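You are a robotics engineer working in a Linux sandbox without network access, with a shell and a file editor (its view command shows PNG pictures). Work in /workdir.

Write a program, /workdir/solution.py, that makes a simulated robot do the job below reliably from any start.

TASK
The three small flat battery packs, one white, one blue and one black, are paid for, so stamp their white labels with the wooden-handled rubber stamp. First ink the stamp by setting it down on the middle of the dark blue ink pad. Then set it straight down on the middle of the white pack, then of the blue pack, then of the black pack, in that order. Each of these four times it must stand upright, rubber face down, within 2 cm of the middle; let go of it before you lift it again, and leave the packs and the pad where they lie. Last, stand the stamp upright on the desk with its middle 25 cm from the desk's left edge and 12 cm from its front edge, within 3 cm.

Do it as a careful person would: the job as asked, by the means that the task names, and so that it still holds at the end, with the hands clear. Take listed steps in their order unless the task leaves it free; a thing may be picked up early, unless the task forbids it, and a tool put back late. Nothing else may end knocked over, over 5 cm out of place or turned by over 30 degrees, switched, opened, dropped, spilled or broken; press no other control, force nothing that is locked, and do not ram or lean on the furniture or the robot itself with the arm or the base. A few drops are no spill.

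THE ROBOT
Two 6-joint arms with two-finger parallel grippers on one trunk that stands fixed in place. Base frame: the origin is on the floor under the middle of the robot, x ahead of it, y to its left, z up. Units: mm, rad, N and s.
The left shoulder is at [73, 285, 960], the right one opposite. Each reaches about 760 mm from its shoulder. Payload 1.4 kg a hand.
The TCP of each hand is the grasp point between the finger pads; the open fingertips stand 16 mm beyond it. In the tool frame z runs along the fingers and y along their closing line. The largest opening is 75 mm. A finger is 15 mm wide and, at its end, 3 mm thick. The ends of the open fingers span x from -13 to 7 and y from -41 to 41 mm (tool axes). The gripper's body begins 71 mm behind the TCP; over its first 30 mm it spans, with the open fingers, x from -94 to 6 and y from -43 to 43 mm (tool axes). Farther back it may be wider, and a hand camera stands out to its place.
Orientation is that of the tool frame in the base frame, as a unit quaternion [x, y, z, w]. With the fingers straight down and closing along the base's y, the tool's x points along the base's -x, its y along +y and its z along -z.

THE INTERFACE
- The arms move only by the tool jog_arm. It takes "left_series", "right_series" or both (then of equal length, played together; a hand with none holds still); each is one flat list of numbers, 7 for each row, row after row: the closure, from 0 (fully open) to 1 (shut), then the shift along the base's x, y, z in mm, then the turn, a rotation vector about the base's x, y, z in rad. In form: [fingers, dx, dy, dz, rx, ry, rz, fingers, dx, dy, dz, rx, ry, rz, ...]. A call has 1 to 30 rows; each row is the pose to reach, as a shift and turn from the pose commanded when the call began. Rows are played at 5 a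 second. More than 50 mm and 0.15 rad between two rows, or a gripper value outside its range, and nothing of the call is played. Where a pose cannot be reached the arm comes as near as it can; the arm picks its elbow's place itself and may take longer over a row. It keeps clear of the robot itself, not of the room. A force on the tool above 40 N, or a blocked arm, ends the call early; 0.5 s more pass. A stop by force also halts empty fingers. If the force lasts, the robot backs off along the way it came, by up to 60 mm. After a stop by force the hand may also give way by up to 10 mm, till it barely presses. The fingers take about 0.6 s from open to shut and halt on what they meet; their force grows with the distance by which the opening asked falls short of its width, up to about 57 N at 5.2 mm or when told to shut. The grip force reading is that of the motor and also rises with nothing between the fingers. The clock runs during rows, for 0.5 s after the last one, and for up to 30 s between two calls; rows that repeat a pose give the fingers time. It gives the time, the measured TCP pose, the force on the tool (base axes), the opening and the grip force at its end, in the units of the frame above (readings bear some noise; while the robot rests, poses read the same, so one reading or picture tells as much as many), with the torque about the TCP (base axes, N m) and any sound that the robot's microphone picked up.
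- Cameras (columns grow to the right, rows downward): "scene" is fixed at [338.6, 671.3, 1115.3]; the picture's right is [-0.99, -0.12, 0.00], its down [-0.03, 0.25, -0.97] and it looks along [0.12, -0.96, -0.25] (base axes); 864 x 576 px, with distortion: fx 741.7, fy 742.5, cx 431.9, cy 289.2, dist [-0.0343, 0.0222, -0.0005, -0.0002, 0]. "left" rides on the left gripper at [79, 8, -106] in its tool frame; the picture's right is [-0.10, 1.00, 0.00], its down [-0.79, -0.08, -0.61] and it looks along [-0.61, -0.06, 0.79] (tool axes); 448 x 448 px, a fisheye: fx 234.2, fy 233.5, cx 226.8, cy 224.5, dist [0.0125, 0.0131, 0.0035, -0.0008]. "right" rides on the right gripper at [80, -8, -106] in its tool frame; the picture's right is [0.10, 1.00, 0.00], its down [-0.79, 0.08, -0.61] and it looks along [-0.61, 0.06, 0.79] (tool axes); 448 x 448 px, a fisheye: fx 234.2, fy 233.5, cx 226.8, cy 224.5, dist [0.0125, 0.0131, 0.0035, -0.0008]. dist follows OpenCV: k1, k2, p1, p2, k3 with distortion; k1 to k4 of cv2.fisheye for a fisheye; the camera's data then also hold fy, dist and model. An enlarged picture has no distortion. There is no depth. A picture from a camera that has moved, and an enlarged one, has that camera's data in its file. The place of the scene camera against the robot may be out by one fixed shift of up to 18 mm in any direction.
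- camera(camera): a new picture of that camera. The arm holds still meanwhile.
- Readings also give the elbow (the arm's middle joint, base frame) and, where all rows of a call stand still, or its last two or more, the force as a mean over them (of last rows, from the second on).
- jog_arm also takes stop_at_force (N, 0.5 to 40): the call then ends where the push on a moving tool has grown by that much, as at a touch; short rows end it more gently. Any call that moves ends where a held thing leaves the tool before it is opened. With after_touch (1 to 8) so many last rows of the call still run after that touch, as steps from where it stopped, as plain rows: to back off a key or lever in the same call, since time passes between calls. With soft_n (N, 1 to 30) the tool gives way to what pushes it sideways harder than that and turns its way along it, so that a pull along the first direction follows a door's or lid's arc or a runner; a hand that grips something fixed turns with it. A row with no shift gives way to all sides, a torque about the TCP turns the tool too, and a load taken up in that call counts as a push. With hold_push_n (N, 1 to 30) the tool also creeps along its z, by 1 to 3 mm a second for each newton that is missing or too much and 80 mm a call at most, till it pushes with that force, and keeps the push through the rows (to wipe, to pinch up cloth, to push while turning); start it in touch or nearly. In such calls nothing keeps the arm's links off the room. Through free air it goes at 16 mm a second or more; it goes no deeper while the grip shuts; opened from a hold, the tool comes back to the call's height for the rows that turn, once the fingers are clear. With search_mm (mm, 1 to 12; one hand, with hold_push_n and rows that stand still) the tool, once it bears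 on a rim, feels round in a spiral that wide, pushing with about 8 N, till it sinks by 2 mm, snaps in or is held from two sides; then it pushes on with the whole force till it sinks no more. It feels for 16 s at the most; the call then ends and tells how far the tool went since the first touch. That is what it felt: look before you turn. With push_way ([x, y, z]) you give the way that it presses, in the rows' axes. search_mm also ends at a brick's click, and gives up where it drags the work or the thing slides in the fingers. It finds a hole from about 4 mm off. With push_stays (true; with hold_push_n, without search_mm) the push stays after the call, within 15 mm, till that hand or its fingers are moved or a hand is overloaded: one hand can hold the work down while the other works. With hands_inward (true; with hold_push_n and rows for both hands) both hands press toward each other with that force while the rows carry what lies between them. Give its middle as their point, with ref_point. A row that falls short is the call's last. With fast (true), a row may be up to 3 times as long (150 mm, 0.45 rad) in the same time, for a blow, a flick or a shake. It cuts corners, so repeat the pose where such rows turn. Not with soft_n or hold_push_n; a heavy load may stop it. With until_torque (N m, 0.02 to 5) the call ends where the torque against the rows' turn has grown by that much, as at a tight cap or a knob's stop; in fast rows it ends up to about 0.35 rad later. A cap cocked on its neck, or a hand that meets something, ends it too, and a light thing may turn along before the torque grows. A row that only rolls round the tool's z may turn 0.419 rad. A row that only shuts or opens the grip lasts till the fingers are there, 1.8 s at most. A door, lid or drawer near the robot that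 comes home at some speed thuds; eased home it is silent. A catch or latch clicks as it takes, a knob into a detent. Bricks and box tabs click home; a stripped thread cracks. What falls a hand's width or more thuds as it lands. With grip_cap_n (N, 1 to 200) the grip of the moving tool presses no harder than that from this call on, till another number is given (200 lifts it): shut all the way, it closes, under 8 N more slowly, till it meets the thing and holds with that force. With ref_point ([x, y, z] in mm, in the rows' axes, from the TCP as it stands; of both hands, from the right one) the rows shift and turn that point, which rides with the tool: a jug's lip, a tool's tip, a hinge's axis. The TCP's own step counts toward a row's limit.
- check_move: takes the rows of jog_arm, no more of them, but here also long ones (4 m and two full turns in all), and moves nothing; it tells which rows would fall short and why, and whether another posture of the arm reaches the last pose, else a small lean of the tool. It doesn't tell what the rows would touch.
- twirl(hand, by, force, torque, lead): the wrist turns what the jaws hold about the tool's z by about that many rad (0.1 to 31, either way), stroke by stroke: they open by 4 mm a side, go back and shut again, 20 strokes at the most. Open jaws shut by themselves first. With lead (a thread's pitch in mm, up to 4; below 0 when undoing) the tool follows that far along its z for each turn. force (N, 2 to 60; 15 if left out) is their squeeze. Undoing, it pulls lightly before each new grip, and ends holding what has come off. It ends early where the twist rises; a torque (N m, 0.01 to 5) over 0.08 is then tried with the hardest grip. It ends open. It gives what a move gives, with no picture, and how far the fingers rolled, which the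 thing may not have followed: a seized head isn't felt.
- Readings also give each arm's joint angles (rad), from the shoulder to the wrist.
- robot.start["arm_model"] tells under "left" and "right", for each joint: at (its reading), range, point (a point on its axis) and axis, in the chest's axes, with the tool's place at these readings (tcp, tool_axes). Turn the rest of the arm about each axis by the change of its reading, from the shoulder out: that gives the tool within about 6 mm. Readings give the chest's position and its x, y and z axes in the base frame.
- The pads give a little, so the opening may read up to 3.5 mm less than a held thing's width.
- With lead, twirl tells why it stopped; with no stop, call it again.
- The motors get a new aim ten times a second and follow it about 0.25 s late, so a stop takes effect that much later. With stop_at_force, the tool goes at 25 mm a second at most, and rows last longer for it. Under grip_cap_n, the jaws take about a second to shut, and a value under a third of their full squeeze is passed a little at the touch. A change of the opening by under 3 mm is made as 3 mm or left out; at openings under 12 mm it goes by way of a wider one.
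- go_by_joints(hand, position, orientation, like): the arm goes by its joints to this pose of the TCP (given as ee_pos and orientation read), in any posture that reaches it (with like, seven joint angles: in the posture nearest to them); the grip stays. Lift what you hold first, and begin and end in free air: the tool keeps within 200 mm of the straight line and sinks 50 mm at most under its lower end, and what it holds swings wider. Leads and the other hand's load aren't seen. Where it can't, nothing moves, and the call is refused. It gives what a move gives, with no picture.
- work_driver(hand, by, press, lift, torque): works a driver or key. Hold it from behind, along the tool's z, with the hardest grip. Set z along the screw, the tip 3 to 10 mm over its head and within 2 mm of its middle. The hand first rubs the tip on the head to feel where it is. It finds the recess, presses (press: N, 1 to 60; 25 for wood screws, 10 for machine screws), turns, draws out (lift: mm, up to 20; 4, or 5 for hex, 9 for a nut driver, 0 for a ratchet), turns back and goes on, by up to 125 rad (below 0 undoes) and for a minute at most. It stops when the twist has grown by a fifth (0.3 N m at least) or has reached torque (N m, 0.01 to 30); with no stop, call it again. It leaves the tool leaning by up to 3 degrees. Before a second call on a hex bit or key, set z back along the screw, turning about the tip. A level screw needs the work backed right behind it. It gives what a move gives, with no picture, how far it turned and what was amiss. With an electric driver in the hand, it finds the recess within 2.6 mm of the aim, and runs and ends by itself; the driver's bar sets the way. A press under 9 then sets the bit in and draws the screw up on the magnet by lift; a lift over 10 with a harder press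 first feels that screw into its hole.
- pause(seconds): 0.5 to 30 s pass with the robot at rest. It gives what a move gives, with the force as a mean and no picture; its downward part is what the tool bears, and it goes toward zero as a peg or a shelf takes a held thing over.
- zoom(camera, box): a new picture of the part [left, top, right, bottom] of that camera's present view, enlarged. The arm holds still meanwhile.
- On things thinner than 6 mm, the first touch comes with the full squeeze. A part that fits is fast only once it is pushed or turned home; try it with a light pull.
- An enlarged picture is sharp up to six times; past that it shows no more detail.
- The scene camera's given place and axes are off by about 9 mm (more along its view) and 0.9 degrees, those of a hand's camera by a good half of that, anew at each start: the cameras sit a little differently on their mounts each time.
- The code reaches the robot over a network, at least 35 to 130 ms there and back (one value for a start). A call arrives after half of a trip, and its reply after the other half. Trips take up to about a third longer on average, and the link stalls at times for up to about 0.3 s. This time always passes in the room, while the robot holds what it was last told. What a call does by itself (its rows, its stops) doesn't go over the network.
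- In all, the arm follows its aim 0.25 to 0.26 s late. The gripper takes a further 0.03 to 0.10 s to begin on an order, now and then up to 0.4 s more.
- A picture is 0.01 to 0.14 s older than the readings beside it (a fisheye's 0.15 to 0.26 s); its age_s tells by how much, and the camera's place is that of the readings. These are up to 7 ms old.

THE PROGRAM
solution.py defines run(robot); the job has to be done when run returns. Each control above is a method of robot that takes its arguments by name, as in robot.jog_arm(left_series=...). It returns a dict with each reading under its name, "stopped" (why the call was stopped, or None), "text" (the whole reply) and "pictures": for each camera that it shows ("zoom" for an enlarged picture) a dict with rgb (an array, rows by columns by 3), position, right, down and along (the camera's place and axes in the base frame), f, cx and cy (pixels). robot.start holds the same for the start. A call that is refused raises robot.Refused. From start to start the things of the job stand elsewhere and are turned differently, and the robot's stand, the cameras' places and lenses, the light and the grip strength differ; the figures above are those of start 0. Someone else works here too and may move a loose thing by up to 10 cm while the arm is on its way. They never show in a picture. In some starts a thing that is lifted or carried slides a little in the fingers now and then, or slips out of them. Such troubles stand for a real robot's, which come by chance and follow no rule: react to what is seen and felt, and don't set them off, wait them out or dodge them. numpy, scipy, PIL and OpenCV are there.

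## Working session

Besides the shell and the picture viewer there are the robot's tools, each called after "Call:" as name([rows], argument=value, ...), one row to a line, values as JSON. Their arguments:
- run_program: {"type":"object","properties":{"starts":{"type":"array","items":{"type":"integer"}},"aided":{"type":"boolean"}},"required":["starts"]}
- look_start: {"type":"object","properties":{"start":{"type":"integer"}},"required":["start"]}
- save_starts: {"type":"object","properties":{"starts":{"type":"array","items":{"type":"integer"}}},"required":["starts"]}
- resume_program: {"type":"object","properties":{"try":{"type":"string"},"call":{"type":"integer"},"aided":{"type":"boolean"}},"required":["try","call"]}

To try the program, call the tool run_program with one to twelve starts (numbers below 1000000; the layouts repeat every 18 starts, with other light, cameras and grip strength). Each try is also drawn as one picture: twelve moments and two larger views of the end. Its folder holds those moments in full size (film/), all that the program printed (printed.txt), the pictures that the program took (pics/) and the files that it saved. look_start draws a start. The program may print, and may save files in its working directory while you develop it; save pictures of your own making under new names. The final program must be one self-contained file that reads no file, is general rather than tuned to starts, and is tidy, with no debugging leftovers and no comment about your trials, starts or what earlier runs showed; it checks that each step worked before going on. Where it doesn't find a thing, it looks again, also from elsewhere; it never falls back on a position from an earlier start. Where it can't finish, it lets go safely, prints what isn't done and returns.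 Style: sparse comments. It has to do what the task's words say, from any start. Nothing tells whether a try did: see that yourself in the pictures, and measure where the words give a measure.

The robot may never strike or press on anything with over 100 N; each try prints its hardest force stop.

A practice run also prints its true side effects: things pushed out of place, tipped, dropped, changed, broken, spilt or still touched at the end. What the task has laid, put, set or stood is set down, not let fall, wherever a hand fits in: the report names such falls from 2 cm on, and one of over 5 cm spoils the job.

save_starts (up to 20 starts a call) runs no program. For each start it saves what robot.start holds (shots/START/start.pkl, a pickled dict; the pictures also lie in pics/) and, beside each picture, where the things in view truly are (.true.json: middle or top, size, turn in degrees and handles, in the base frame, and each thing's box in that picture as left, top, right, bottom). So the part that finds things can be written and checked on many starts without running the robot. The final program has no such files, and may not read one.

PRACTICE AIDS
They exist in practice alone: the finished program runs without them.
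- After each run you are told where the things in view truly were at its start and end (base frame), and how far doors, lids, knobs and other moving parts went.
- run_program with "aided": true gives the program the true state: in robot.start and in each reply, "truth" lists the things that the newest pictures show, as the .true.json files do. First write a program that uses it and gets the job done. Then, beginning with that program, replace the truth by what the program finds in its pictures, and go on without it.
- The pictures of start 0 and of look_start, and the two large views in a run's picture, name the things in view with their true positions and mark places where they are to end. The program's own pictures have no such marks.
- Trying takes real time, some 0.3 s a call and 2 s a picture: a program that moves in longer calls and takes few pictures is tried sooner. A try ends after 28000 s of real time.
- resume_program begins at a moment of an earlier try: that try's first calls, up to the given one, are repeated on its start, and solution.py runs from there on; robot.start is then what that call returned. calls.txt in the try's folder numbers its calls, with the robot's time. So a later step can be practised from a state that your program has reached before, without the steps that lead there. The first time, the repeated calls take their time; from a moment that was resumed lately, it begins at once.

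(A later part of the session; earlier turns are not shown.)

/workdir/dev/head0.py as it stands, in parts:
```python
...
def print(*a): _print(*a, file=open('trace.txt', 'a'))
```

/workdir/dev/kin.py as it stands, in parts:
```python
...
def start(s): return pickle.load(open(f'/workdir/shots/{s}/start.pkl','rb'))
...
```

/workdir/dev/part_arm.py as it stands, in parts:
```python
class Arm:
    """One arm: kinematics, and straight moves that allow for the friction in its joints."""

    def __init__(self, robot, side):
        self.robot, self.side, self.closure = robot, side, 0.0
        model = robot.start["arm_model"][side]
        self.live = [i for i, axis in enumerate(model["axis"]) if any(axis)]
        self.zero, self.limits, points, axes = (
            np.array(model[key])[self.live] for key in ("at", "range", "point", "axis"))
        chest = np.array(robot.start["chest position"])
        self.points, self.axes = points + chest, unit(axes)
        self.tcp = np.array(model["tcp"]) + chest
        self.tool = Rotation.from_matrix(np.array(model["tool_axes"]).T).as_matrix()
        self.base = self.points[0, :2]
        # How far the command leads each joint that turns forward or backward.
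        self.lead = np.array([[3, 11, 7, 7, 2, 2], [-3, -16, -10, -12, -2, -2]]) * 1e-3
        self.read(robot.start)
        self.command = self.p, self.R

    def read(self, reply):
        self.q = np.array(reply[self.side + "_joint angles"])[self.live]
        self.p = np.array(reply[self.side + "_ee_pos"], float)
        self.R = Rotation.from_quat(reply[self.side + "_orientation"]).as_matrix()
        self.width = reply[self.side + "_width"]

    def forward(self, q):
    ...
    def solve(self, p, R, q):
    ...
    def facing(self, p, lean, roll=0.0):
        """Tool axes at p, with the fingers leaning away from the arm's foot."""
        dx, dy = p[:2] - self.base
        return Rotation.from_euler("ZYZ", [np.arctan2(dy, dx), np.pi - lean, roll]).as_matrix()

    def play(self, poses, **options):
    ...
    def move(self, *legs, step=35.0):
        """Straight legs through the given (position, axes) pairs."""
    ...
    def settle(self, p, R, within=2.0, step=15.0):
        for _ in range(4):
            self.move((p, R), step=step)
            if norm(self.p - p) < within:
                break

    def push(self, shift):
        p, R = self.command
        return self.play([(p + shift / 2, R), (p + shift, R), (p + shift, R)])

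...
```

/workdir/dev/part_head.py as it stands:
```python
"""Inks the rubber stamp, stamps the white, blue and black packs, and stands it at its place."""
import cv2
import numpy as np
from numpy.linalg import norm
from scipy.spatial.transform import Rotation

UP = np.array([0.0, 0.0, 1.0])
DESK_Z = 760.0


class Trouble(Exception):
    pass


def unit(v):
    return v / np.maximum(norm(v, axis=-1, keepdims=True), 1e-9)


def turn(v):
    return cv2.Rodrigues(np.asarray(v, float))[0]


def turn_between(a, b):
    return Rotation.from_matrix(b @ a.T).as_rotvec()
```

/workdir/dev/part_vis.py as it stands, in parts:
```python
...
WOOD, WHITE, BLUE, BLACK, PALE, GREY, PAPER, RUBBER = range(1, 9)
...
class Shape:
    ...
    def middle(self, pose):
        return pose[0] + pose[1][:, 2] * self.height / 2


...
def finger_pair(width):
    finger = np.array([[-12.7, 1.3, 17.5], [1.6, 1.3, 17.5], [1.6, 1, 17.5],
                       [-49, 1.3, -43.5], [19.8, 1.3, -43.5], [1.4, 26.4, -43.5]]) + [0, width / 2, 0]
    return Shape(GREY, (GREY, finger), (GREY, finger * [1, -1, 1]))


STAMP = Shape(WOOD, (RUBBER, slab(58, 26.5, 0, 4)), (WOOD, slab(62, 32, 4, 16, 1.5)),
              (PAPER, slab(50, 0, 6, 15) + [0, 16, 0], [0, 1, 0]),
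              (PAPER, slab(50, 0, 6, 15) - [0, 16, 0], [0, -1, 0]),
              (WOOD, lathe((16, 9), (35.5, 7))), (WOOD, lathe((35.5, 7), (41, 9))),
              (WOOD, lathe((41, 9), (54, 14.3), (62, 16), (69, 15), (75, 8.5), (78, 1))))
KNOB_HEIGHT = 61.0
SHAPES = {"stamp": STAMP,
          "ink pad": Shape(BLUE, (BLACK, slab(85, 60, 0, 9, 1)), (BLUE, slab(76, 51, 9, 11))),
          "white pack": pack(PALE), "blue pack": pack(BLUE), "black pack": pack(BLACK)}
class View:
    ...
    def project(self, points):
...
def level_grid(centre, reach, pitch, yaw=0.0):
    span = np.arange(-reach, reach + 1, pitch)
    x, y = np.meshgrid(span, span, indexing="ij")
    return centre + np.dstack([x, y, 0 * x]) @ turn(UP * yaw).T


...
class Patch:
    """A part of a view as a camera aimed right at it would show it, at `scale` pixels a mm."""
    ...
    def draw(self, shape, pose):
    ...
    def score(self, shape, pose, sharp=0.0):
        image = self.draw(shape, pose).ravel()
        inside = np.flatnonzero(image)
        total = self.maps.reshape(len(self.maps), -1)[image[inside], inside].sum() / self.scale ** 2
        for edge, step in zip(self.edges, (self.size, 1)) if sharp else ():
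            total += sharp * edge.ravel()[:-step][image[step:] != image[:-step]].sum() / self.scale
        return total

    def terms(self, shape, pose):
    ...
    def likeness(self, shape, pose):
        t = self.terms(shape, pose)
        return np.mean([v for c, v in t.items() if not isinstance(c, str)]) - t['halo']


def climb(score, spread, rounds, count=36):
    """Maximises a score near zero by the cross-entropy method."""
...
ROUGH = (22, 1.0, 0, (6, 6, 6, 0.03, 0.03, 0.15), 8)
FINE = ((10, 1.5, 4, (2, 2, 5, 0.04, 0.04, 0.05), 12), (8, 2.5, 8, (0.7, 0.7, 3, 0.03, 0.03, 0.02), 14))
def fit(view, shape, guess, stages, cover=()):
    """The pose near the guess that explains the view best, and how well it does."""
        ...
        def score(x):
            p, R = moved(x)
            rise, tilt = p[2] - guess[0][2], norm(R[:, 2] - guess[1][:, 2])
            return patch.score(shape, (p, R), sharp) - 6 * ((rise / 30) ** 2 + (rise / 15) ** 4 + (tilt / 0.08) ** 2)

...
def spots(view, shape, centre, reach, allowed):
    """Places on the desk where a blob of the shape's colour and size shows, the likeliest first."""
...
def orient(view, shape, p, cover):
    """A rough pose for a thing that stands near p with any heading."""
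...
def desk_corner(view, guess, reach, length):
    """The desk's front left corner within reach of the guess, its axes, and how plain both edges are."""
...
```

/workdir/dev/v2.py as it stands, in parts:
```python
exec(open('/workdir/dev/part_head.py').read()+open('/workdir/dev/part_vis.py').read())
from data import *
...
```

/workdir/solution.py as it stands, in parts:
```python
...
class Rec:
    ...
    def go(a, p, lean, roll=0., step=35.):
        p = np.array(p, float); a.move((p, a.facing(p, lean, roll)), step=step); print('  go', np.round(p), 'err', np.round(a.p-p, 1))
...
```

```bash
cd /workdir/dev; cat > t24.py <<'E'
exec(open('part_head.py').read()+open('part_arm.py').read())
from kin import start
class Rb: start=start(0)
L=Arm(Rb,'left'); R_=Arm(Rb,'right')
def tryit(a,p,R):
    q=a.q
    p0,R0,_=a.forward(q); sp=turn_between(R0,R)
    for u in np.linspace(0,1,20): q,m=a.solve(p0+u*(p-p0),turn(u*sp)@R0,q)
    return round(m,1),np.round(q,2)
for f in (350,450):
  for l in (350,450):
    for dx,z,out,inw in ((60,1020,0,.2),(50,1010,.15,.2),(40,1000,.15,.2)):
        R=turn([0,-out,0])@Rotation.from_euler('ZYZ',[np.pi/2,np.pi+inw,0]).as_matrix()
        p=np.array([f+dx,l-70,z]); cam=p+R@[79,8,-106]
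        print(f,l,dx,z,tryit(L,p,R),np.round(cam-[f,l,760]),np.round(R[:,2],2))
for p,lean in (((430,-165,1000),.35),((450,-330,1010),.35),((420,-20,1000),.35),((520,-200,950),.6)): 
    p=np.array(p,float); print(p,tryit(R_,p,R_.facing(p,lean)))
print(L.limits)
E
python t24.py; python - <<'E'
import sys; sys.path.insert(0,'/workdir/dev')
from kin import *
import glob
for d in sorted(glob.glob('/workdir/shots/*'))[:40]:
    s=start(d.split('/')[-1]); print(d.split('/')[-1],s['left_ee_pos'],s['right_ee_pos'],s['chest position'])
E
```

```text
350 350 60 1020 (np.float64(0.0), array([-0.16,  0.34,  1.32,  1.52,  1.37,  1.41])) [  52. -126.  380.] [-0.   -0.2  -0.98]
350 350 50 1010 (np.float64(0.0), array([-0.18,  0.16,  1.59,  1.28,  1.35,  1.39])) [  24. -126.  367.] [ 0.15 -0.2  -0.97]
350 350 40 1000 (np.float64(0.0), array([-0.18,  0.12,  1.68,  1.23,  1.35,  1.39])) [  14. -126.  357.] [ 0.15 -0.2  -0.97]
350 450 60 1020 (np.float64(30.5), array([-0.42,  0.49,  1.1 ,  1.54,  1.39,  1.14])) [  52. -126.  380.] [-0.   -0.2  -0.98]
350 450 50 1010 (np.float64(0.0), array([-0.46,  0.3 ,  1.41,  1.38,  1.33,  1.1 ])) [  24. -126.  367.] [ 0.15 -0.2  -0.97]
350 450 40 1000 (np.float64(0.0), array([-0.47,  0.27,  1.5 ,  1.34,  1.32,  1.09])) [  14. -126.  357.] [ 0.15 -0.2  -0.97]
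450 350 60 1020 (np.float64(120.6), array([-0.12,  0.96,  0.22,  1.54,  1.37,  1.45])) [  52. -126.  380.] [-0.   -0.2  -0.98]
450 350 50 1010 (np.float64(0.0), array([-0.13,  0.59,  1.  ,  1.43,  1.35,  1.44])) [  24. -126.  367.] [ 0.15 -0.2  -0.97]
450 350 40 1000 (np.float64(0.0), array([-0.14,  0.53,  1.14,  1.36,  1.35,  1.43])) [  14. -126.  357.] [ 0.15 -0.2  -0.97]
450 450 60 1020 (np.float64(85.1), array([-0.34,  0.99,  0.22,  1.54,  1.38,  1.24])) [  52. -126.  380.] [-0.   -0.2  -0.98]
450 450 50 1010 (np.float64(23.2), array([-0.36,  0.77,  0.69,  1.54,  1.33,  1.21])) [  24. -126.  367.] [ 0.15 -0.2  -0.97]
450 450 40 1000 (np.float64(0.0), array([-0.37,  0.68,  0.88,  1.51,  1.33,  1.2 ])) [  14. -126.  357.] [ 0.15 -0.2  -0.97]
[ 430. -165. 1000.] (np.float64(0.0), array([ 0.35,  0.32,  1.37,  1.1 ,  1.57, -0.  ]))
[ 450. -330. 1010.] (np.float64(0.0), array([-0.08,  0.31,  1.34,  1.14,  1.57, -0.  ]))
[ 420.  -20. 1000.] (np.float64(0.0), array([ 0.66,  0.61,  0.94,  1.24,  1.57, -0.  ]))
[ 520. -200.  950.] (np.float64(0.0), array([ 0.21,  0.39,  1.54,  0.61,  1.57, -0.  ]))
[[-2.58309  3.01942]
 [-1.53589  2.05949]
 [ 0.03491  3.05433]
 [-1.53589  1.53589]
 [ 0.03491  3.10669]
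 [-2.05949  2.05949]]
0 [273.7, 2.8, 936.4] [272.5, -284.6, 997.3] [-0.1, 0.0, 960.1]
1 [266.8, 53.1, 959.5] [352.9, -271.5, 957.1] [0.1, 0.0, 959.8]
10 [272.6, 27.5, 936.3] [322.3, -227.6, 935.2] [-0.2, -0.1, 959.9]
11 [269.6, 43.5, 990.6] [276.6, -186.7, 1012.8] [0.0, 0.2, 960.0]
12 [271.6, 37.4, 936.4] [341.2, -302.5, 975.8] [0.1, -0.0, 960.0]
13 [319.8, 91.7, 936.4] [288.7, -168.4, 997.1] [0.0, 0.2, 960.1]
14 [273.0, 450.2, 958.0] [342.8, -194.1, 935.3] [0.1, 0.1, 959.9]
15 [303.4, 137.8, 1015.9] [368.8, -139.4, 935.8] [-0.1, -0.1, 960.1]
16 [370.2, 455.5, 935.5] [281.5, -179.3, 1013.9] [-0.1, -0.1, 960.2]
17 [261.4, 75.6, 995.5] [320.7, -229.5, 972.9] [0.0, 0.0, 960.1]
2 [287.5, 425.4, 972.6] [294.0, -156.8, 1014.3] [-0.2, 0.1, 960.1]
3 [306.8, 133.0, 982.1] [298.0, -149.7, 1012.3] [-0.1, 0.0, 959.9]
4 [314.2, 108.9, 992.3] [296.6, -151.9, 1013.9] [0.1, -0.1, 960.0]
5 [296.7, 151.5, 1005.4] [257.6, -91.7, 994.0] [-0.1, 0.1, 960.1]
6 [364.7, 464.4, 934.7] [402.6, -275.2, 935.1] [0.2, -0.2, 960.0]
7 [322.5, 80.2, 936.5] [360.5, -159.1, 936.0] [0.0, 0.2, 960.1]
8 [369.0, 136.5, 935.9] [306.1, -131.4, 1001.2] [-0.0, -0.2, 960.0]
9 [317.8, 101.5, 973.1] [314.7, -239.1, 958.8] [-0.1, -0.0, 960.0]
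```

```bash
cd /workdir/dev; python - <<'E'
s=open('part_arm.py').read()
s=s[:s.index('    def push(self')]
s=s.replace("""class Arm:
    \"\"\"One arm: kinematics, and straight moves that allow for the friction in its joints.\"\"\"
""","""
class Arm:
    \"\"\"One arm with its camera. Its straight moves allow for the friction in its joints.\"\"\"

    STIFFNESS = np.array([80, 80, 80, 80, 10, 10]) * 1e3
""")
s=s.replace("""        self.read(robot.start)
""","""        self.mount = None
        self.read(robot.start)
""")
s+='''    def go(self, p, lean, step=35.0):
        self.move((np.array(p, float), self.facing(np.array(p, float), lean)), step=step)

    def press(self, force):
        """Pushes straight down by winding up the soft joints, then unwinds them. Gives the sag."""
        top, q = self.p[2], self.solve(*self.command, self.q)[0]
        wind = -force * self.forward(self.q)[2][2] / self.STIFFNESS
        self.play([self.forward(q + u * wind)[:2] for u in (0.2, 0.4, 0.6, 0.8, 1, 1)])
        sag, q, rest = top - self.p[2], self.solve(*self.command, self.q)[0], self.q + self.lead.mean(0)
        self.play([self.forward(q + u * (rest - q))[:2] for u in (0.2, 0.4, 0.6, 0.8, 1)])
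        return sag

    def fingers(self, closure):
        self.closure = closure
        self.play([self.command])

    def holding(self):
        return self.closure > 0 and 12 < self.width < 45

    def cover(self):
        return [(finger_pair(self.width), (self.p, self.R))]

    def rise(self):
        if self.p[2] < TRANSIT_Z - 20:
            self.move((self.p + (TRANSIT_Z - self.p[2]) * UP - 30 * unit(self.R[:, 2] * [1, 1, 0]), self.R))

    def park(self):
        spot = np.array([300, 1.1 * self.base[1], 990])
        if norm(self.p - spot) > 25:
            self.rise()
            self.go(spot, 0.2)

    def shift(self):
        return 0.0 if self.mount is None else -self.R @ self.mount

    def look(self):
        return View(self.robot.camera(camera=self.side)["pictures"][self.side], self.shift())

    def zoom(self, view, centre, radius):
        half = np.clip(view.focal[0] * radius / norm(centre - view.at), 38, 200)
        u, v = np.clip(view.project(centre), half, np.array(view.rgb.shape[1::-1]) - half)
        box = [int(u - half), int(v - half), int(u + half), int(v + half)]
        return View(self.robot.zoom(camera=self.side, box=box)["pictures"]["zoom"], self.shift())

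    def calibrate(self):
        """Finds how the camera sits on its mount, from the open fingers seen against the desk."""
        patch, fingers = Patch(self.look(), self.p + self.R @ [10, 0, 10], 62, 2.0), finger_pair(self.width)
        self.mount = climb(lambda x: patch.score(fingers, (self.p + self.R @ x, self.R), 8) - x @ x, [4] * 3, 16)
'''
open('part_arm.py','w').write(s)
h=open('part_head.py').read()
h=h.replace("DESK_Z = 760.0\n","DESK_Z = 760.0\nTRANSIT_Z = DESK_Z + 165\n")
open('part_head.py','w').write(h)
E
cat > part_job.py <<'E'


TARGETS = ("ink pad", "white pack", "blue pack", "black pack")
PLACE_FROM_CORNER = np.array([120.0, -250.0, 0.0])
LOOKOUTS = (("right", (430, -165, 1000)), ("left", (400, 130, 1000)), ("right", (440, -340, 1010)),
            ("right", (410, -20, 1000)), ("left", (400, 0, 1000)), ("right", (340, -200, 960)))
SIDEWAYS = Rotation.from_euler("ZYZ", [np.pi / 2, np.pi, 0]).as_matrix()
CARRY_HEIGHT = 36.0
SURE = 0.3


def reach_of(lean):
    return np.interp(np.degrees(lean), [45, 60], [655, 708])


class Job:
    def __init__(self, robot):
        self.arms = {side: Arm(robot, side) for side in ("left", "right")}
        self.arm, self.lean = self.arms["left"], 0.0
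        self.poses, self.corner = {}, None
        self.grip = None  # the stamp's pose in the tool frame
        self.floor = DESK_Z  # the desk's height as the holding arm reads it
        self.support = 0.0  # the height of what the stamp stands on

    def use(self, arm):
        for other in self.arms.values():
            if other is not arm:
                other.park()
        self.arm = arm

    def workspace(self, p):
        reach = np.min([norm(p[..., :2] - arm.base, axis=-1) for arm in self.arms.values()], 0)
        return (p[..., 0] > self.corner[0] - 15) & (p[..., 1] < self.corner[1] + 15) & (reach < 770)

    def confirm(self, view, name, guess, cover):
        shape = SHAPES[name]
        close = self.arm.zoom(view, shape.middle(guess), shape.radius + 35)
        pose, likeness = fit(close, shape, guess, (ROUGH, *FINE), cover)
        note('confirm', name, guess, pose, likeness, fit.patch.terms(shape, pose), cover)
        if likeness < SURE:
            return None
        if name == "white pack":
            if any(fit(close, SHAPES[rival], pose, (ROUGH, FINE[0]), cover)[1] > likeness for rival in TARGETS[2:]):
                return None
        return pose

    def find(self, view, name, cover):
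        """Looks for a thing where it was last seen, then round that place or all over the desk."""
        shape, known = SHAPES[name], self.poses.get(name)
        pose = known and self.confirm(view, name, known, cover)
        if not pose:
            centre, reach = (known[0], 170) if known else (self.corner + [170, -520, 0], 520)
            guesses = [orient(view, shape, p, cover) for p in spots(view, shape, centre, reach, self.workspace)[:8]]
            for guess, likeness in sorted(guesses, key=lambda guess: -guess[1])[:3]:
                pose = pose or likeness > -0.3 and self.confirm(view, name, guess, cover)
        if pose:
            self.poses[name] = pose[0], turn(UP * np.arctan2(pose[1][1, 0], pose[1][0, 0]))
        return pose

    def survey(self, *needed):
        for side, spot in LOOKOUTS:
            missing = [name for name in needed if name not in self.poses]
            if not missing:
                return
            self.lookout(self.arms[side], spot)
            view = self.arm.look()
            for name in missing:
                self.find(view, name, self.arm.cover())
        missing = [name for name in needed if name not in self.poses]
        if missing:
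            raise Trouble(f"cannot find the {' or the '.join(missing)}")

    def lookout(self, arm, spot):
        self.use(arm)
        arm.rise()
        arm.go(spot, 0.35)
        if arm.mount is None:
            arm.calibrate()
            note('mount', arm.side, arm.mount)

    def find_corner(self):
        arm = self.arms["left"]
        arm.go([380, 300, 960], 0.0)
        for x, y in ((470, 330), (420, 420), (450, 220), (340, 330)):
            arm.move((np.array([x, y, 950.0]), SIDEWAYS))
            plain, self.corner, _ = desk_corner(arm.look(), np.array([x - 70, y + 70, DESK_Z]), 160, 160)
            note('corner', plain, self.corner)
            if plain > 0.55:
                return
        raise Trouble("cannot find the desk's front left corner")

    def free_spot(self, near):
        """A spot on the desk's front strip, clear of the known things, that the present arm reaches."""
        grid = level_grid(self.corner + [120, -450, 0], 400, 10.0).reshape(-1, 3)
        grid = grid[(np.abs(grid[:, 0] - self.corner[0] - 120) < 65) & (norm(grid[:, :2] - self.arm.base, axis=1) < 620)]
        cost = norm(grid - near, axis=1)
        for name in set(self.poses) - {"stamp"}:
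            cost += 20 * np.maximum(SHAPES[name].radius + 55 - norm(grid - self.poses[name][0], axis=1), 0)
        return grid[cost.argmin()]

    def choose_arm(self, goal):
        """Takes the arm that reaches both the stamp and the goal best, and says whether it does."""
        ends = np.array([self.poses["stamp"][0], goal])[:, :2]
        far = {arm: norm(ends - arm.base, axis=1).max() for arm in self.arms.values()}
        arm = self.arm if far[self.arm] < 620 else min(far, key=far.get)
        reaches = far[arm] < reach_of(np.pi / 3) - 5
        if not reaches:
            arm = min(far, key=lambda arm: norm(ends[0] - arm.base))
        if arm.mount is None:
            self.lookout(arm, next(spot for side, spot in LOOKOUTS if side == arm.side))
        self.use(arm)
        self.lean = np.radians(np.interp(far[arm], [590, 670], [45, 60]))
        return reaches

    def see_stamp(self, view):
        pose = self.find(view, "stamp", ())
        if not pose:
            raise Trouble("the stamp does not stand where it should")
        return pose

    def take(self):
        arm = self.arm
        knob = self.poses["stamp"][0] + KNOB_HEIGHT * UP
        R = arm.facing(knob, self.lean)
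        if norm(arm.p - knob) > 70:
            arm.rise()
            stops = [(70, 50), (45, 10)]
        else:
            stops = []
        for back, up in stops + [(0, 0)] * 4:
            if back:
                arm.move((knob - back * R[:, 2] + up * UP, R))
            else:
                arm.settle(knob - R @ [-4, 0, -2], R, 2.0)
            p, axes = self.see_stamp(arm.look())
            before, knob = knob, p + KNOB_HEIGHT * axes[:, 2]
            R = arm.facing(knob, self.lean)
            miss = (knob - arm.p) @ arm.R - [-4, 0, -2]
            note('take', back, miss, knob - before)
            if norm(knob - before) > (25 if up < 50 else 60):
                raise Moved
            if norm(miss / [4, 2.5, 6]) < 1:
                break
        else:
            if norm(miss / [7, 5, 10]) > 1:
                raise Trouble("the fingers do not settle round the knob")
        arm.fingers(1.0)
        note('closed', arm.width)
        if not arm.holding():
            raise Trouble("the fingers missed the knob")
        self.grip = (p - arm.p) @ arm.R, arm.R.T @ axes
        self.floor = p[2] - self.support
        self.hover(p, step=12)

    def held(self):
        return self.arm.p + self.arm.R @ self.grip[0], self.arm.R @ self.grip[1]

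    def hover(self, over, step=22):
        """Brings the foot of the held stamp to carrying height over a point."""
        arm = self.arm
        foot = np.r_[over[:2], self.floor + CARRY_HEIGHT]
        R = arm.facing(foot, self.lean)
        p = foot - R @ self.grip[0]
        if norm(p[:2] - arm.base) > reach_of(self.lean):
            raise Trouble("the place is out of this arm's reach")
        arm.move((p, R), step=step)
        if not arm.holding():
            raise Trouble("the stamp slipped out")

    def see_held(self, view):
        arm = self.arm
        pose, likeness = fit(view, STAMP, self.held(), (ROUGH, *FINE))
        note('held', likeness, (pose[0] - arm.p) @ arm.R - self.grip[0], np.degrees(norm(pose[1][:, 2] - self.held()[1][:, 2])), arm.width)
        if likeness < SURE or not arm.holding():
            raise Trouble("the stamp is not in the fingers as it should be")
        self.grip = (pose[0] - arm.p) @ arm.R, arm.R.T @ pose[1]
        return pose

    def align(self, name):
        """Hovers over a target; gives the way from the stamp's foot to the middle of its top."""
        arm, detours = self.arm, [(-120, 0), (-60, 90), (-60, -90)]
        over = self.poses[name][0]
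        for _ in range(8):
            self.hover(over)
            view = arm.look()
            stamp = self.see_held(view)
            target = self.find(view, name, [(STAMP, stamp)] + arm.cover())
            if target:
                over, level = target[0], turn(np.cross(unit(stamp[1][:, 2] + target[1][:, 2]), UP))
                way = level @ (target[0] + SHAPES[name].height * target[1][:, 2] - stamp[0])
                note('way', way, target[0][2] - self.floor)
                if norm(way[:2]) < 14:
                    return way
                over = stamp[0] + way
            elif detours:
                out, aside = detours.pop(0)
                ahead = unit(arm.R[:, 2] * [1, 1, 0])
                over = self.poses[name][0] + out * ahead + aside * np.cross(UP, ahead)
            else:
                del self.poses[name]
                break
        raise Trouble(f"cannot get over the {name}")

    def set_down(self, way, force):
        arm = self.arm
        aim = arm.p + way
        R = arm.facing(aim, self.lean)
        aim -= 1.5 * unit(R[:, 2] * [1, 1, 0])
        arm.settle(aim + 7 * UP, R, 2.0, 8.0)
        note('low', arm.p - aim)
        arm.move((aim, R), step=4.0)
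        note('touch', arm.p - aim)
        sag = arm.press(force)
        note('pressed', sag, arm.p - aim)
        self.poses["stamp"] = self.held()[0], self.poses["stamp"][1] if 0 else turn(UP * np.arctan2(*self.held()[1][1::-1, 0]))
        self.let_go()

    def let_go(self):
        arm = self.arm
        arm.fingers(0.0)
        arm.move((arm.p - 45 * arm.R[:, 2] + 10 * UP, arm.facing(arm.p, self.lean)), step=15)

    def stand_on_desk(self, spot):
        self.hover(spot)
        foot = self.see_held(self.arm.look())[0]
        self.set_down(np.r_[spot[:2], self.floor] - foot, 3.0)
        self.support = 0.0

    def fetch(self, goal):
        """Picks the stamp up with an arm that can take it to the goal, handing it on if need be."""
        while not self.choose_arm(goal):
            self.take()
            self.stand_on_desk(self.free_spot(self.corner * [1, 0, 1]))
        self.take()

    def stamp_on(self, name):
        self.survey("stamp", name)
        self.fetch(self.poses[name][0])
        self.set_down(self.align(name), 5.0)
        self.support = SHAPES[name].height
        view = self.arm.look()
        stamp = self.see_stamp(view)
        miss = norm((stamp[0] - self.poses[name][0])[:2])
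        note('after', name, stamp[0] - self.poses[name][0])
        if miss > 14:
            raise Trouble(f"the stamp stood {miss:.0f} mm off the middle")

    def measure_place(self):
        """The stamp's offset from its place, from one picture of it and of both desk edges."""
        arm = self.arms["left"]
        self.use(arm)
        arm.rise()
        arm.move((self.corner + [45, -70, 240], turn([0, -0.2, 0]) @ turn([-0.2, 0, 0]) @ SIDEWAYS))
        view = arm.look()
        plain, corner, axes = desk_corner(view, self.corner, 70, 240)
        standing = self.poses["stamp"]
        foot = self.see_stamp(view)[0]
        self.poses["stamp"] = standing
        foot = view.at + (foot - view.at) * (DESK_Z - view.at[2]) / (foot[2] - view.at[2])
        note('measure', plain, corner, foot, (foot - corner) @ axes)
        if plain < 0.5:
            raise Trouble("cannot see the desk's edges")
        return (foot - corner) @ axes - PLACE_FROM_CORNER

    def put_away(self):
        self.survey("stamp")
        place = self.corner + PLACE_FROM_CORNER
        self.fetch(place)
        self.stand_on_desk(place)
        self.see_stamp(self.arm.look())
        for _ in range(3):
            miss = self.measure_place()
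            if norm(miss) < 15:
                return
            self.fetch(place)
            self.stand_on_desk(self.held()[0] - miss)
            self.see_stamp(self.arm.look())
        raise Trouble("the stamp does not get to its place")

    def recover(self):
        """Sets a held stamp down on a free spot and draws the hand clear."""
        arm = self.arm
        if arm.holding():
            spot = self.free_spot(self.held()[0])
            self.hover(spot)
            self.set_down(np.r_[spot[:2], self.floor] - self.held()[0], 3.0)
            self.support = 0.0
        elif arm.p[2] < TRANSIT_Z - 50:
            self.let_go()
        arm.rise()

    def insist(self, step, *args):
        for attempt in range(6):
            try:
                return step(*args)
            except Moved:
                note('moved')
                self.recover()
            except Trouble as trouble:
                print(f"Trying again: {trouble}")
                self.recover()
                self.poses.pop("stamp", None)
        raise Trouble("too many failed tries")


class Moved(Trouble):
    pass


def run(robot):
    job = Job(robot)
    steps = [(f"set the stamp on the {name}", job.stamp_on, name) for name in TARGETS]
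    steps.append(("stand the stamp at its place", job.put_away))
    try:
        job.find_corner()
        job.arms["left"].park()
        job.survey(*SHAPES)
        while steps:
            job.insist(*steps[0][1:])
            print(f"Done: {steps.pop(0)[0]}")
    except Trouble as trouble:
        print(f"Gave up ({trouble}). Not done: {'; '.join(step[0] for step in steps)}")
    for arm in job.arms.values():
        arm.park()
E
cat > part_rec.py <<'E'


import pickle, sys, traceback
REC = None
def brief(x):
    if isinstance(x, np.ndarray): return str(np.round(x, 1)) if x.ndim == 1 else ''
    if isinstance(x, (float, np.floating)): return f'{x:.2f}'
    if isinstance(x, tuple): return brief(x[0])
    if isinstance(x, list): return ''
    if isinstance(x, dict): return ' '.join(f'{k}:{v:.2f}' for k, v in x.items())
    return str(x)
def note(*a):
    REC.log.append(dict(tag='note', note=[x for x in a if not isinstance(x, list)], reply={}, T=dict(REC.T), state=REC.state))
    s = REC.T.get('rubber stamp'); t = f"  || {np.round(s['centre'], 1)} z{s['foot_top_z'][0]:.1f} t{s['tilt']}" if s else ''
    print(f"[{REC.n} {REC.state.get('clock')}]", *map(brief, a), t, file=open('trace.txt', 'a'))
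class Rec:
    def __init__(s, robot):
        s.robot = robot; s.start = robot.start; s.Refused = robot.Refused; s.log = []; s.T = {}; s.state = {}; s.n = 0
        s.note('start', {}, robot.start, 'start')
    def note(s, name, kw, r, tag):
        for t in r.get('truth', []): s.T[t['name']] = t
        if 'left_ee_pos' in r: s.state = {k: v for k, v in r.items() if k not in ('pictures', 'truth', 'text', 'arm_model')}
        s.log.append(dict(tag=tag+('_zoom' if name == 'zoom' else '') if r.get('pictures') else name, kw=kw, reply=r, state=s.state, T=dict(s.T), hand=kw.get('camera')))
        if r.get('stopped'): note('STOPPED', r['stopped'])
        return r
    def __getattr__(s, name):
        def call(**kw):
            s.n += 1
            names = [f.name for f in traceback.extract_stack() if f.name not in ('call', 'look', 'zoom', 'confirm', 'find', 'see_stamp')]
            return s.note(name, kw, getattr(s.robot, name)(**kw), names[-1])
        return call
plain_run = run
def run(robot):
    global REC
    REC = Rec(robot)
    try: plain_run(REC)
    finally: pickle.dump(REC.log, open('log.pkl', 'wb'))
E
cat > build.sh <<'E'
#!/bin/sh
cd /workdir/dev; cat part_head.py part_vis.py part_arm.py part_job.py part_rec.py $1 > ../solution.py; python -c "import ast;ast.parse(open('../solution.py').read())"
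E
chmod +x build.sh
python - <<'E'
s=open('/workdir/dev/part_vis.py').read()
s=s.replace("""        return np.mean([v for c, v in t.items() if not isinstance(c, str)]) - t['halo']""","""        image = self.draw(shape, pose)
        inside = (image > 0) & (image < PAPER) & self.seen
        total = np.take_along_axis(self.maps, image[None], 0)[0][inside].sum()
        return total / max(inside.sum(), 0.5 * np.count_nonzero(image), 1) - t['halo']""")
open('/workdir/dev/part_vis.py','w').write(s)
E
./build.sh
```

```text
(no output)
```

Call:
run_program(starts=[300,301], aided=true)

```text
start 300: the program crashed; ended at 24 s after 16 calls; force stops 0; side effects: none; picture: runs/011_start300/film.png
truly, at the start (base frame, mm): rubber stamp middle [432.0, -97.0, 799.0], turned -90.0 degrees; open ink pad middle [566.0, -51.0, 765.0], turned 166.0 degrees; white cell pack middle [518.0, -316.0, 765.0], turned -71.0 degrees; blue cell pack middle [586.0, -244.0, 765.0], turned -112.0 degrees; black cell pack middle [498.0, -158.0, 765.0], turned -164.0 degrees; repair desk middle [790.0, -450.0, 380.0], turned -90.0 degrees; brass screw middle [703.0, -230.0, 775.0], turned 94.0 degrees; brass screw middle [704.0, -212.0, 775.0], turned -156.0 degrees
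truly, at the end (base frame, mm): rubber stamp middle [432.0, -97.0, 799.0], turned -90.0 degrees; open ink pad middle [566.0, -51.0, 765.0], turned 166.0 degrees; white cell pack middle [518.0, -316.0, 765.0], turned -71.0 degrees; blue cell pack middle [586.0, -244.0, 765.0], turned -112.0 degrees; black cell pack middle [498.0, -158.0, 765.0], turned -164.0 degrees; repair desk middle [790.0, -450.0, 380.0], turned -90.0 degrees; brass screw middle [704.0, -212.0, 775.0], turned -156.0 degrees; brass screw middle [703.0, -230.0, 775.0], turned 94.0 degrees; repair card middle [710.0, -20.0, 760.0], turned -86.0 degrees; screw dish middle [715.0, -215.0, 772.0], turned -90.0 degrees; brass screw middle [726.0, -201.0, 775.0], turned -106.0 degrees; brass screw middle [728.0, -217.0, 775.0], turned -36.0 degrees
truly, parts that move: parts scale tare button slides from 0 (shut) to 2 (open) mm: -0 at the start, -0 to -0 on the way, -0 at the end
Traceback (most recent call last):
  File "solution.py", line 792, in run
    try: plain_run(REC)
         ~~~~~~~~~^^^^^
  File "solution.py", line 751, in run
    job.insist(*steps[0][1:])
    ~~~~~~~~~~^^^^^^^^^^^^^^^
  File "solution.py", line 727, in insist
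    return step(*args)
  File "solution.py", line 670, in stamp_on
    self.fetch(self.poses[name][0])
    ~~~~~~~~~~^^^^^^^^^^^^^^^^^^^^^
  File "solution.py", line 666, in fetch
    self.take()
    ~~~~~~~~~^^
  File "solution.py", line 567, in take
    p, axes = self.see_stamp(arm.look())
              ~~~~~~~~~~~~~~^^^^^^^^^^^^
  File "solution.py", line 548, in see_stamp
    pose = self.find(view, "stamp", ())
  File "solution.py", line 482, in find
    pose = known and self.confirm(view, name, known, cover)
                     ~~~~~~~~~~~~^^^^^^^^^^^^^^^^^^^^^^^^^^
  File "solution.py", line 471, in confirm
    note('confirm', name, guess, pose, likeness, fit.patch.terms(shape, pose), cover)
    ~~~~^^^^^^^^^^^^^^^^^^^^^^^^^^^^^^^^^^^^^^^^^^^^^^^^^^^^^^^^^^^^^^^^^^^^^^^^^^^^^
  File "solution.py", line 771, in note
    print(f"[{REC.n} {REC.state.get('clock')}]", *map(brief, a), t, file=open('trace.txt', 'a'))
    ~~~~~^^^^^^^^^^^^^^^^^^^^^^^^^^^^^^^^^^^^^^^^^^^^^^^^^^^^^^^^^^^^^^^^^^^^^^^^^^^^^^^^^^^^^^^
  File "solution.py", line 764, in brief
    if isinstance(x, tuple): return brief(x[0])
                                          ~^^^
IndexError: tuple index out of range

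start 301: the program crashed; ended at 24 s after 15 calls; force stops 0; side effects: none; picture: runs/011_start301/film.png
truly, at the start (base frame, mm): rubber stamp middle [586.0, -106.0, 799.0], turned -90.0 degrees; open ink pad middle [622.0, -30.0, 765.0], turned 1.0 degrees; white cell pack middle [552.0, -281.0, 765.0], turned -11.0 degrees; blue cell pack middle [505.0, -183.0, 765.0], turned -29.0 degrees; black cell pack middle [517.0, -100.0, 765.0], turned -92.0 degrees; repair desk middle [790.0, -450.0, 380.0], turned -90.0 degrees; repair card middle [710.0, -20.0, 760.0], turned -86.0 degrees
truly, at the end (base frame, mm): rubber stamp middle [586.0, -106.0, 799.0], turned -90.0 degrees; open ink pad middle [622.0, -30.0, 765.0], turned 1.0 degrees; white cell pack middle [552.0, -281.0, 765.0], turned -11.0 degrees; blue cell pack middle [505.0, -183.0, 765.0], turned -29.0 degrees; black cell pack middle [517.0, -100.0, 765.0], turned -92.0 degrees; repair desk middle [790.0, -450.0, 380.0], turned -90.0 degrees; brass screw middle [704.0, -212.0, 775.0], turned -156.0 degrees; brass screw middle [703.0, -230.0, 775.0], turned 94.0 degrees; brass screw middle [726.0, -201.0, 775.0], turned -106.0 degrees; screw dish middle [715.0, -215.0, 772.0], turned -90.0 degrees; repair card middle [710.0, -20.0, 760.0], turned -86.0 degrees; brass screw middle [728.0, -218.0, 775.0], turned -36.0 degrees; parts scale tare button middle [754.0, 165.0, 779.0], slid to -0.0 (shut 0.0, open 2.0); blue pry tool middle [841.0, -330.0, 764.0], turned -83.0 degrees; silver-faced rumble motor middle [811.0, -432.0, 772.0], turned -94.0 degrees; pouch battery middle [797.0, -455.0, 773.0], turned -62.0 degrees
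truly, parts that move: parts scale tare button slides from 0 (shut) to 2 (open) mm: -0 at the start, -0 to -0 on the way, -0 at the end
Traceback (most recent call last):
  File "solution.py", line 792, in run
    try: plain_run(REC)
         ~~~~~~~~~^^^^^
  File "solution.py", line 751, in run
    job.insist(*steps[0][1:])
    ~~~~~~~~~~^^^^^^^^^^^^^^^
  File "solution.py", line 727, in insist
    return step(*args)
  File "solution.py", line 670, in stamp_on
    self.fetch(self.poses[name][0])
    ~~~~~~~~~~^^^^^^^^^^^^^^^^^^^^^
  File "solution.py", line 666, in fetch
    self.take()
    ~~~~~~~~~^^
  File "solution.py", line 567, in take
    p, axes = self.see_stamp(arm.look())
              ~~~~~~~~~~~~~~^^^^^^^^^^^^
  File "solution.py", line 548, in see_stamp
    pose = self.find(view, "stamp", ())
  File "solution.py", line 482, in find
    pose = known and self.confirm(view, name, known, cover)
                     ~~~~~~~~~~~~^^^^^^^^^^^^^^^^^^^^^^^^^^
  File "solution.py", line 471, in confirm
    note('confirm', name, guess, pose, likeness, fit.patch.terms(shape, pose), cover)
    ~~~~^^^^^^^^^^^^^^^^^^^^^^^^^^^^^^^^^^^^^^^^^^^^^^^^^^^^^^^^^^^^^^^^^^^^^^^^^^^^^
  File "solution.py", line 771, in note
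    print(f"[{REC.n} {REC.state.get('clock')}]", *map(brief, a), t, file=open('trace.txt', 'a'))
    ~~~~~^^^^^^^^^^^^^^^^^^^^^^^^^^^^^^^^^^^^^^^^^^^^^^^^^^^^^^^^^^^^^^^^^^^^^^^^^^^^^^^^^^^^^^^
  File "solution.py", line 764, in brief
    if isinstance(x, tuple): return brief(x[0])
                                          ~^^^
IndexError: tuple index out of range
```

```bash
cd /workdir/dev; sed -i "s/if isinstance(x, tuple): return brief(x\[0\])/if isinstance(x, tuple): return brief(x[0]) if x else ''/" part_rec.py; ./build.sh; cat ../runs/011_start300/trace.txt
```

```text
[3 8.2] corner 0.98 [396.2 345.8 760. ]   || [432. -97. 799.] z760.0 t0
[6 16.4] mount right [-6.3 -2.6  3. ]   || [432. -97. 799.] z760.0 t0
[8 16.4] confirm stamp [433.6 -83.1 753.3] [435.1 -82.1 752.2] 0.94 1:0.93 halo:0.00 dark:0.00 seen:1.00    || [432. -97. 799.] z760.0 t0
[9 16.4] confirm ink pad [566.1 -41.7 759.5] [573.  -36.9 753.6] 0.78 4:0.25 3:1.00 halo:0.00 dark:0.00 seen:1.00    || [432. -97. 799.] z760.0 t0
[10 16.4] confirm white pack [ 508.6 -144.5  737. ] [ 523.3 -140.4  719.4] 0.59 5:-0.12 2:0.71 halo:0.00 dark:0.21 seen:1.00    || [432. -97. 799.] z760.0 t0
[11 16.4] confirm white pack [ 522.8 -310.4  740.2] [ 519.3 -307.9  747.1] 0.72 5:0.13 2:0.89 halo:0.00 dark:0.00 seen:1.00    || [432. -97. 799.] z760.0 t0
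[12 16.4] confirm blue pack [ 586.6 -235.5  754.1] [ 588.8 -235.2  749.7] 0.86 3:0.81 2:0.90 halo:0.00 dark:0.00 seen:1.00    || [432. -97. 799.] z760.0 t0
[13 16.4] confirm black pack [775.6 276.9 762.4] [744.2 261.9 777.9] 0.47 4:0.75 2:-0.02 halo:0.00 dark:0.13 seen:0.92    || [432. -97. 799.] z760.0 t0
```

Call:
run_program(starts=[300,301], aided=true)

```text
start 300: the program ran to its end; ended at 150 s after 127 calls; force stops 0; side effects: none; picture: runs/012_start300/film.png
truly, at the start (base frame, mm): rubber stamp middle [432.0, -97.0, 799.0], turned -90.0 degrees; open ink pad middle [566.0, -51.0, 765.0], turned 166.0 degrees; white cell pack middle [518.0, -316.0, 765.0], turned -71.0 degrees; blue cell pack middle [586.0, -244.0, 765.0], turned -112.0 degrees; black cell pack middle [498.0, -158.0, 765.0], turned -164.0 degrees; repair desk middle [790.0, -450.0, 380.0], turned -90.0 degrees; brass screw middle [703.0, -230.0, 775.0], turned 94.0 degrees; brass screw middle [704.0, -212.0, 775.0], turned -156.0 degrees
truly, at the end (base frame, mm): rubber stamp middle [518.0, 90.0, 799.0], turned -78.0 degrees; open ink pad middle [566.0, -51.0, 765.0], turned 166.0 degrees; white cell pack middle [518.0, -316.0, 765.0], turned -71.0 degrees; blue cell pack middle [586.0, -244.0, 765.0], turned -112.0 degrees; black cell pack middle [499.0, -158.0, 765.0], turned -164.0 degrees; repair desk middle [790.0, -450.0, 380.0], turned -90.0 degrees
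truly, parts that move: parts scale tare button slides from 0 (shut) to 2 (open) mm: -0 at the start, -0 to -0 on the way, -0 at the end; left trigger turns from 0 (shut) to 18 (open) degrees: -0 at the start, -0 to -0 on the way, -0 at the end
Done: set the stamp on the ink pad
Done: set the stamp on the white pack
Done: set the stamp on the blue pack
Done: set the stamp on the black pack
Done: stand the stamp at its place

start 301: the program ran to its end; ended at 204 s after 171 calls; force stops 0; side effects: none; picture: runs/012_start301/film.png
truly, at the start (base frame, mm): rubber stamp middle [586.0, -106.0, 799.0], turned -90.0 degrees; open ink pad middle [622.0, -30.0, 765.0], turned 1.0 degrees; white cell pack middle [552.0, -281.0, 765.0], turned -11.0 degrees; blue cell pack middle [505.0, -183.0, 765.0], turned -29.0 degrees; black cell pack middle [517.0, -100.0, 765.0], turned -92.0 degrees; repair desk middle [790.0, -450.0, 380.0], turned -90.0 degrees; repair card middle [710.0, -20.0, 760.0], turned -86.0 degrees
truly, at the end (base frame, mm): rubber stamp middle [516.0, 101.0, 799.0], turned -69.0 degrees; open ink pad middle [622.0, -30.0, 765.0], turned 1.0 degrees; white cell pack middle [552.0, -281.0, 765.0], turned -11.0 degrees; blue cell pack middle [506.0, -183.0, 765.0], turned -29.0 degrees; black cell pack middle [517.0, -100.0, 765.0], turned -92.0 degrees; repair desk middle [790.0, -450.0, 380.0], turned -90.0 degrees
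truly, parts that move: parts scale tare button slides from 0 (shut) to 2 (open) mm: -0 at the start, -0 to -0 on the way, -0 at the end; charge key slides from 0 (shut) to 2 (open) mm: -0 at the start, -0 to -0 on the way, -0 at the end; store key slides from 0 (shut) to 2 (open) mm: -0 at the start, -0 to -0 on the way, -0 at the end
Done: set the stamp on the ink pad
Done: set the stamp on the white pack
Done: set the stamp on the blue pack
Done: set the stamp on the black pack
Done: stand the stamp at its place
```

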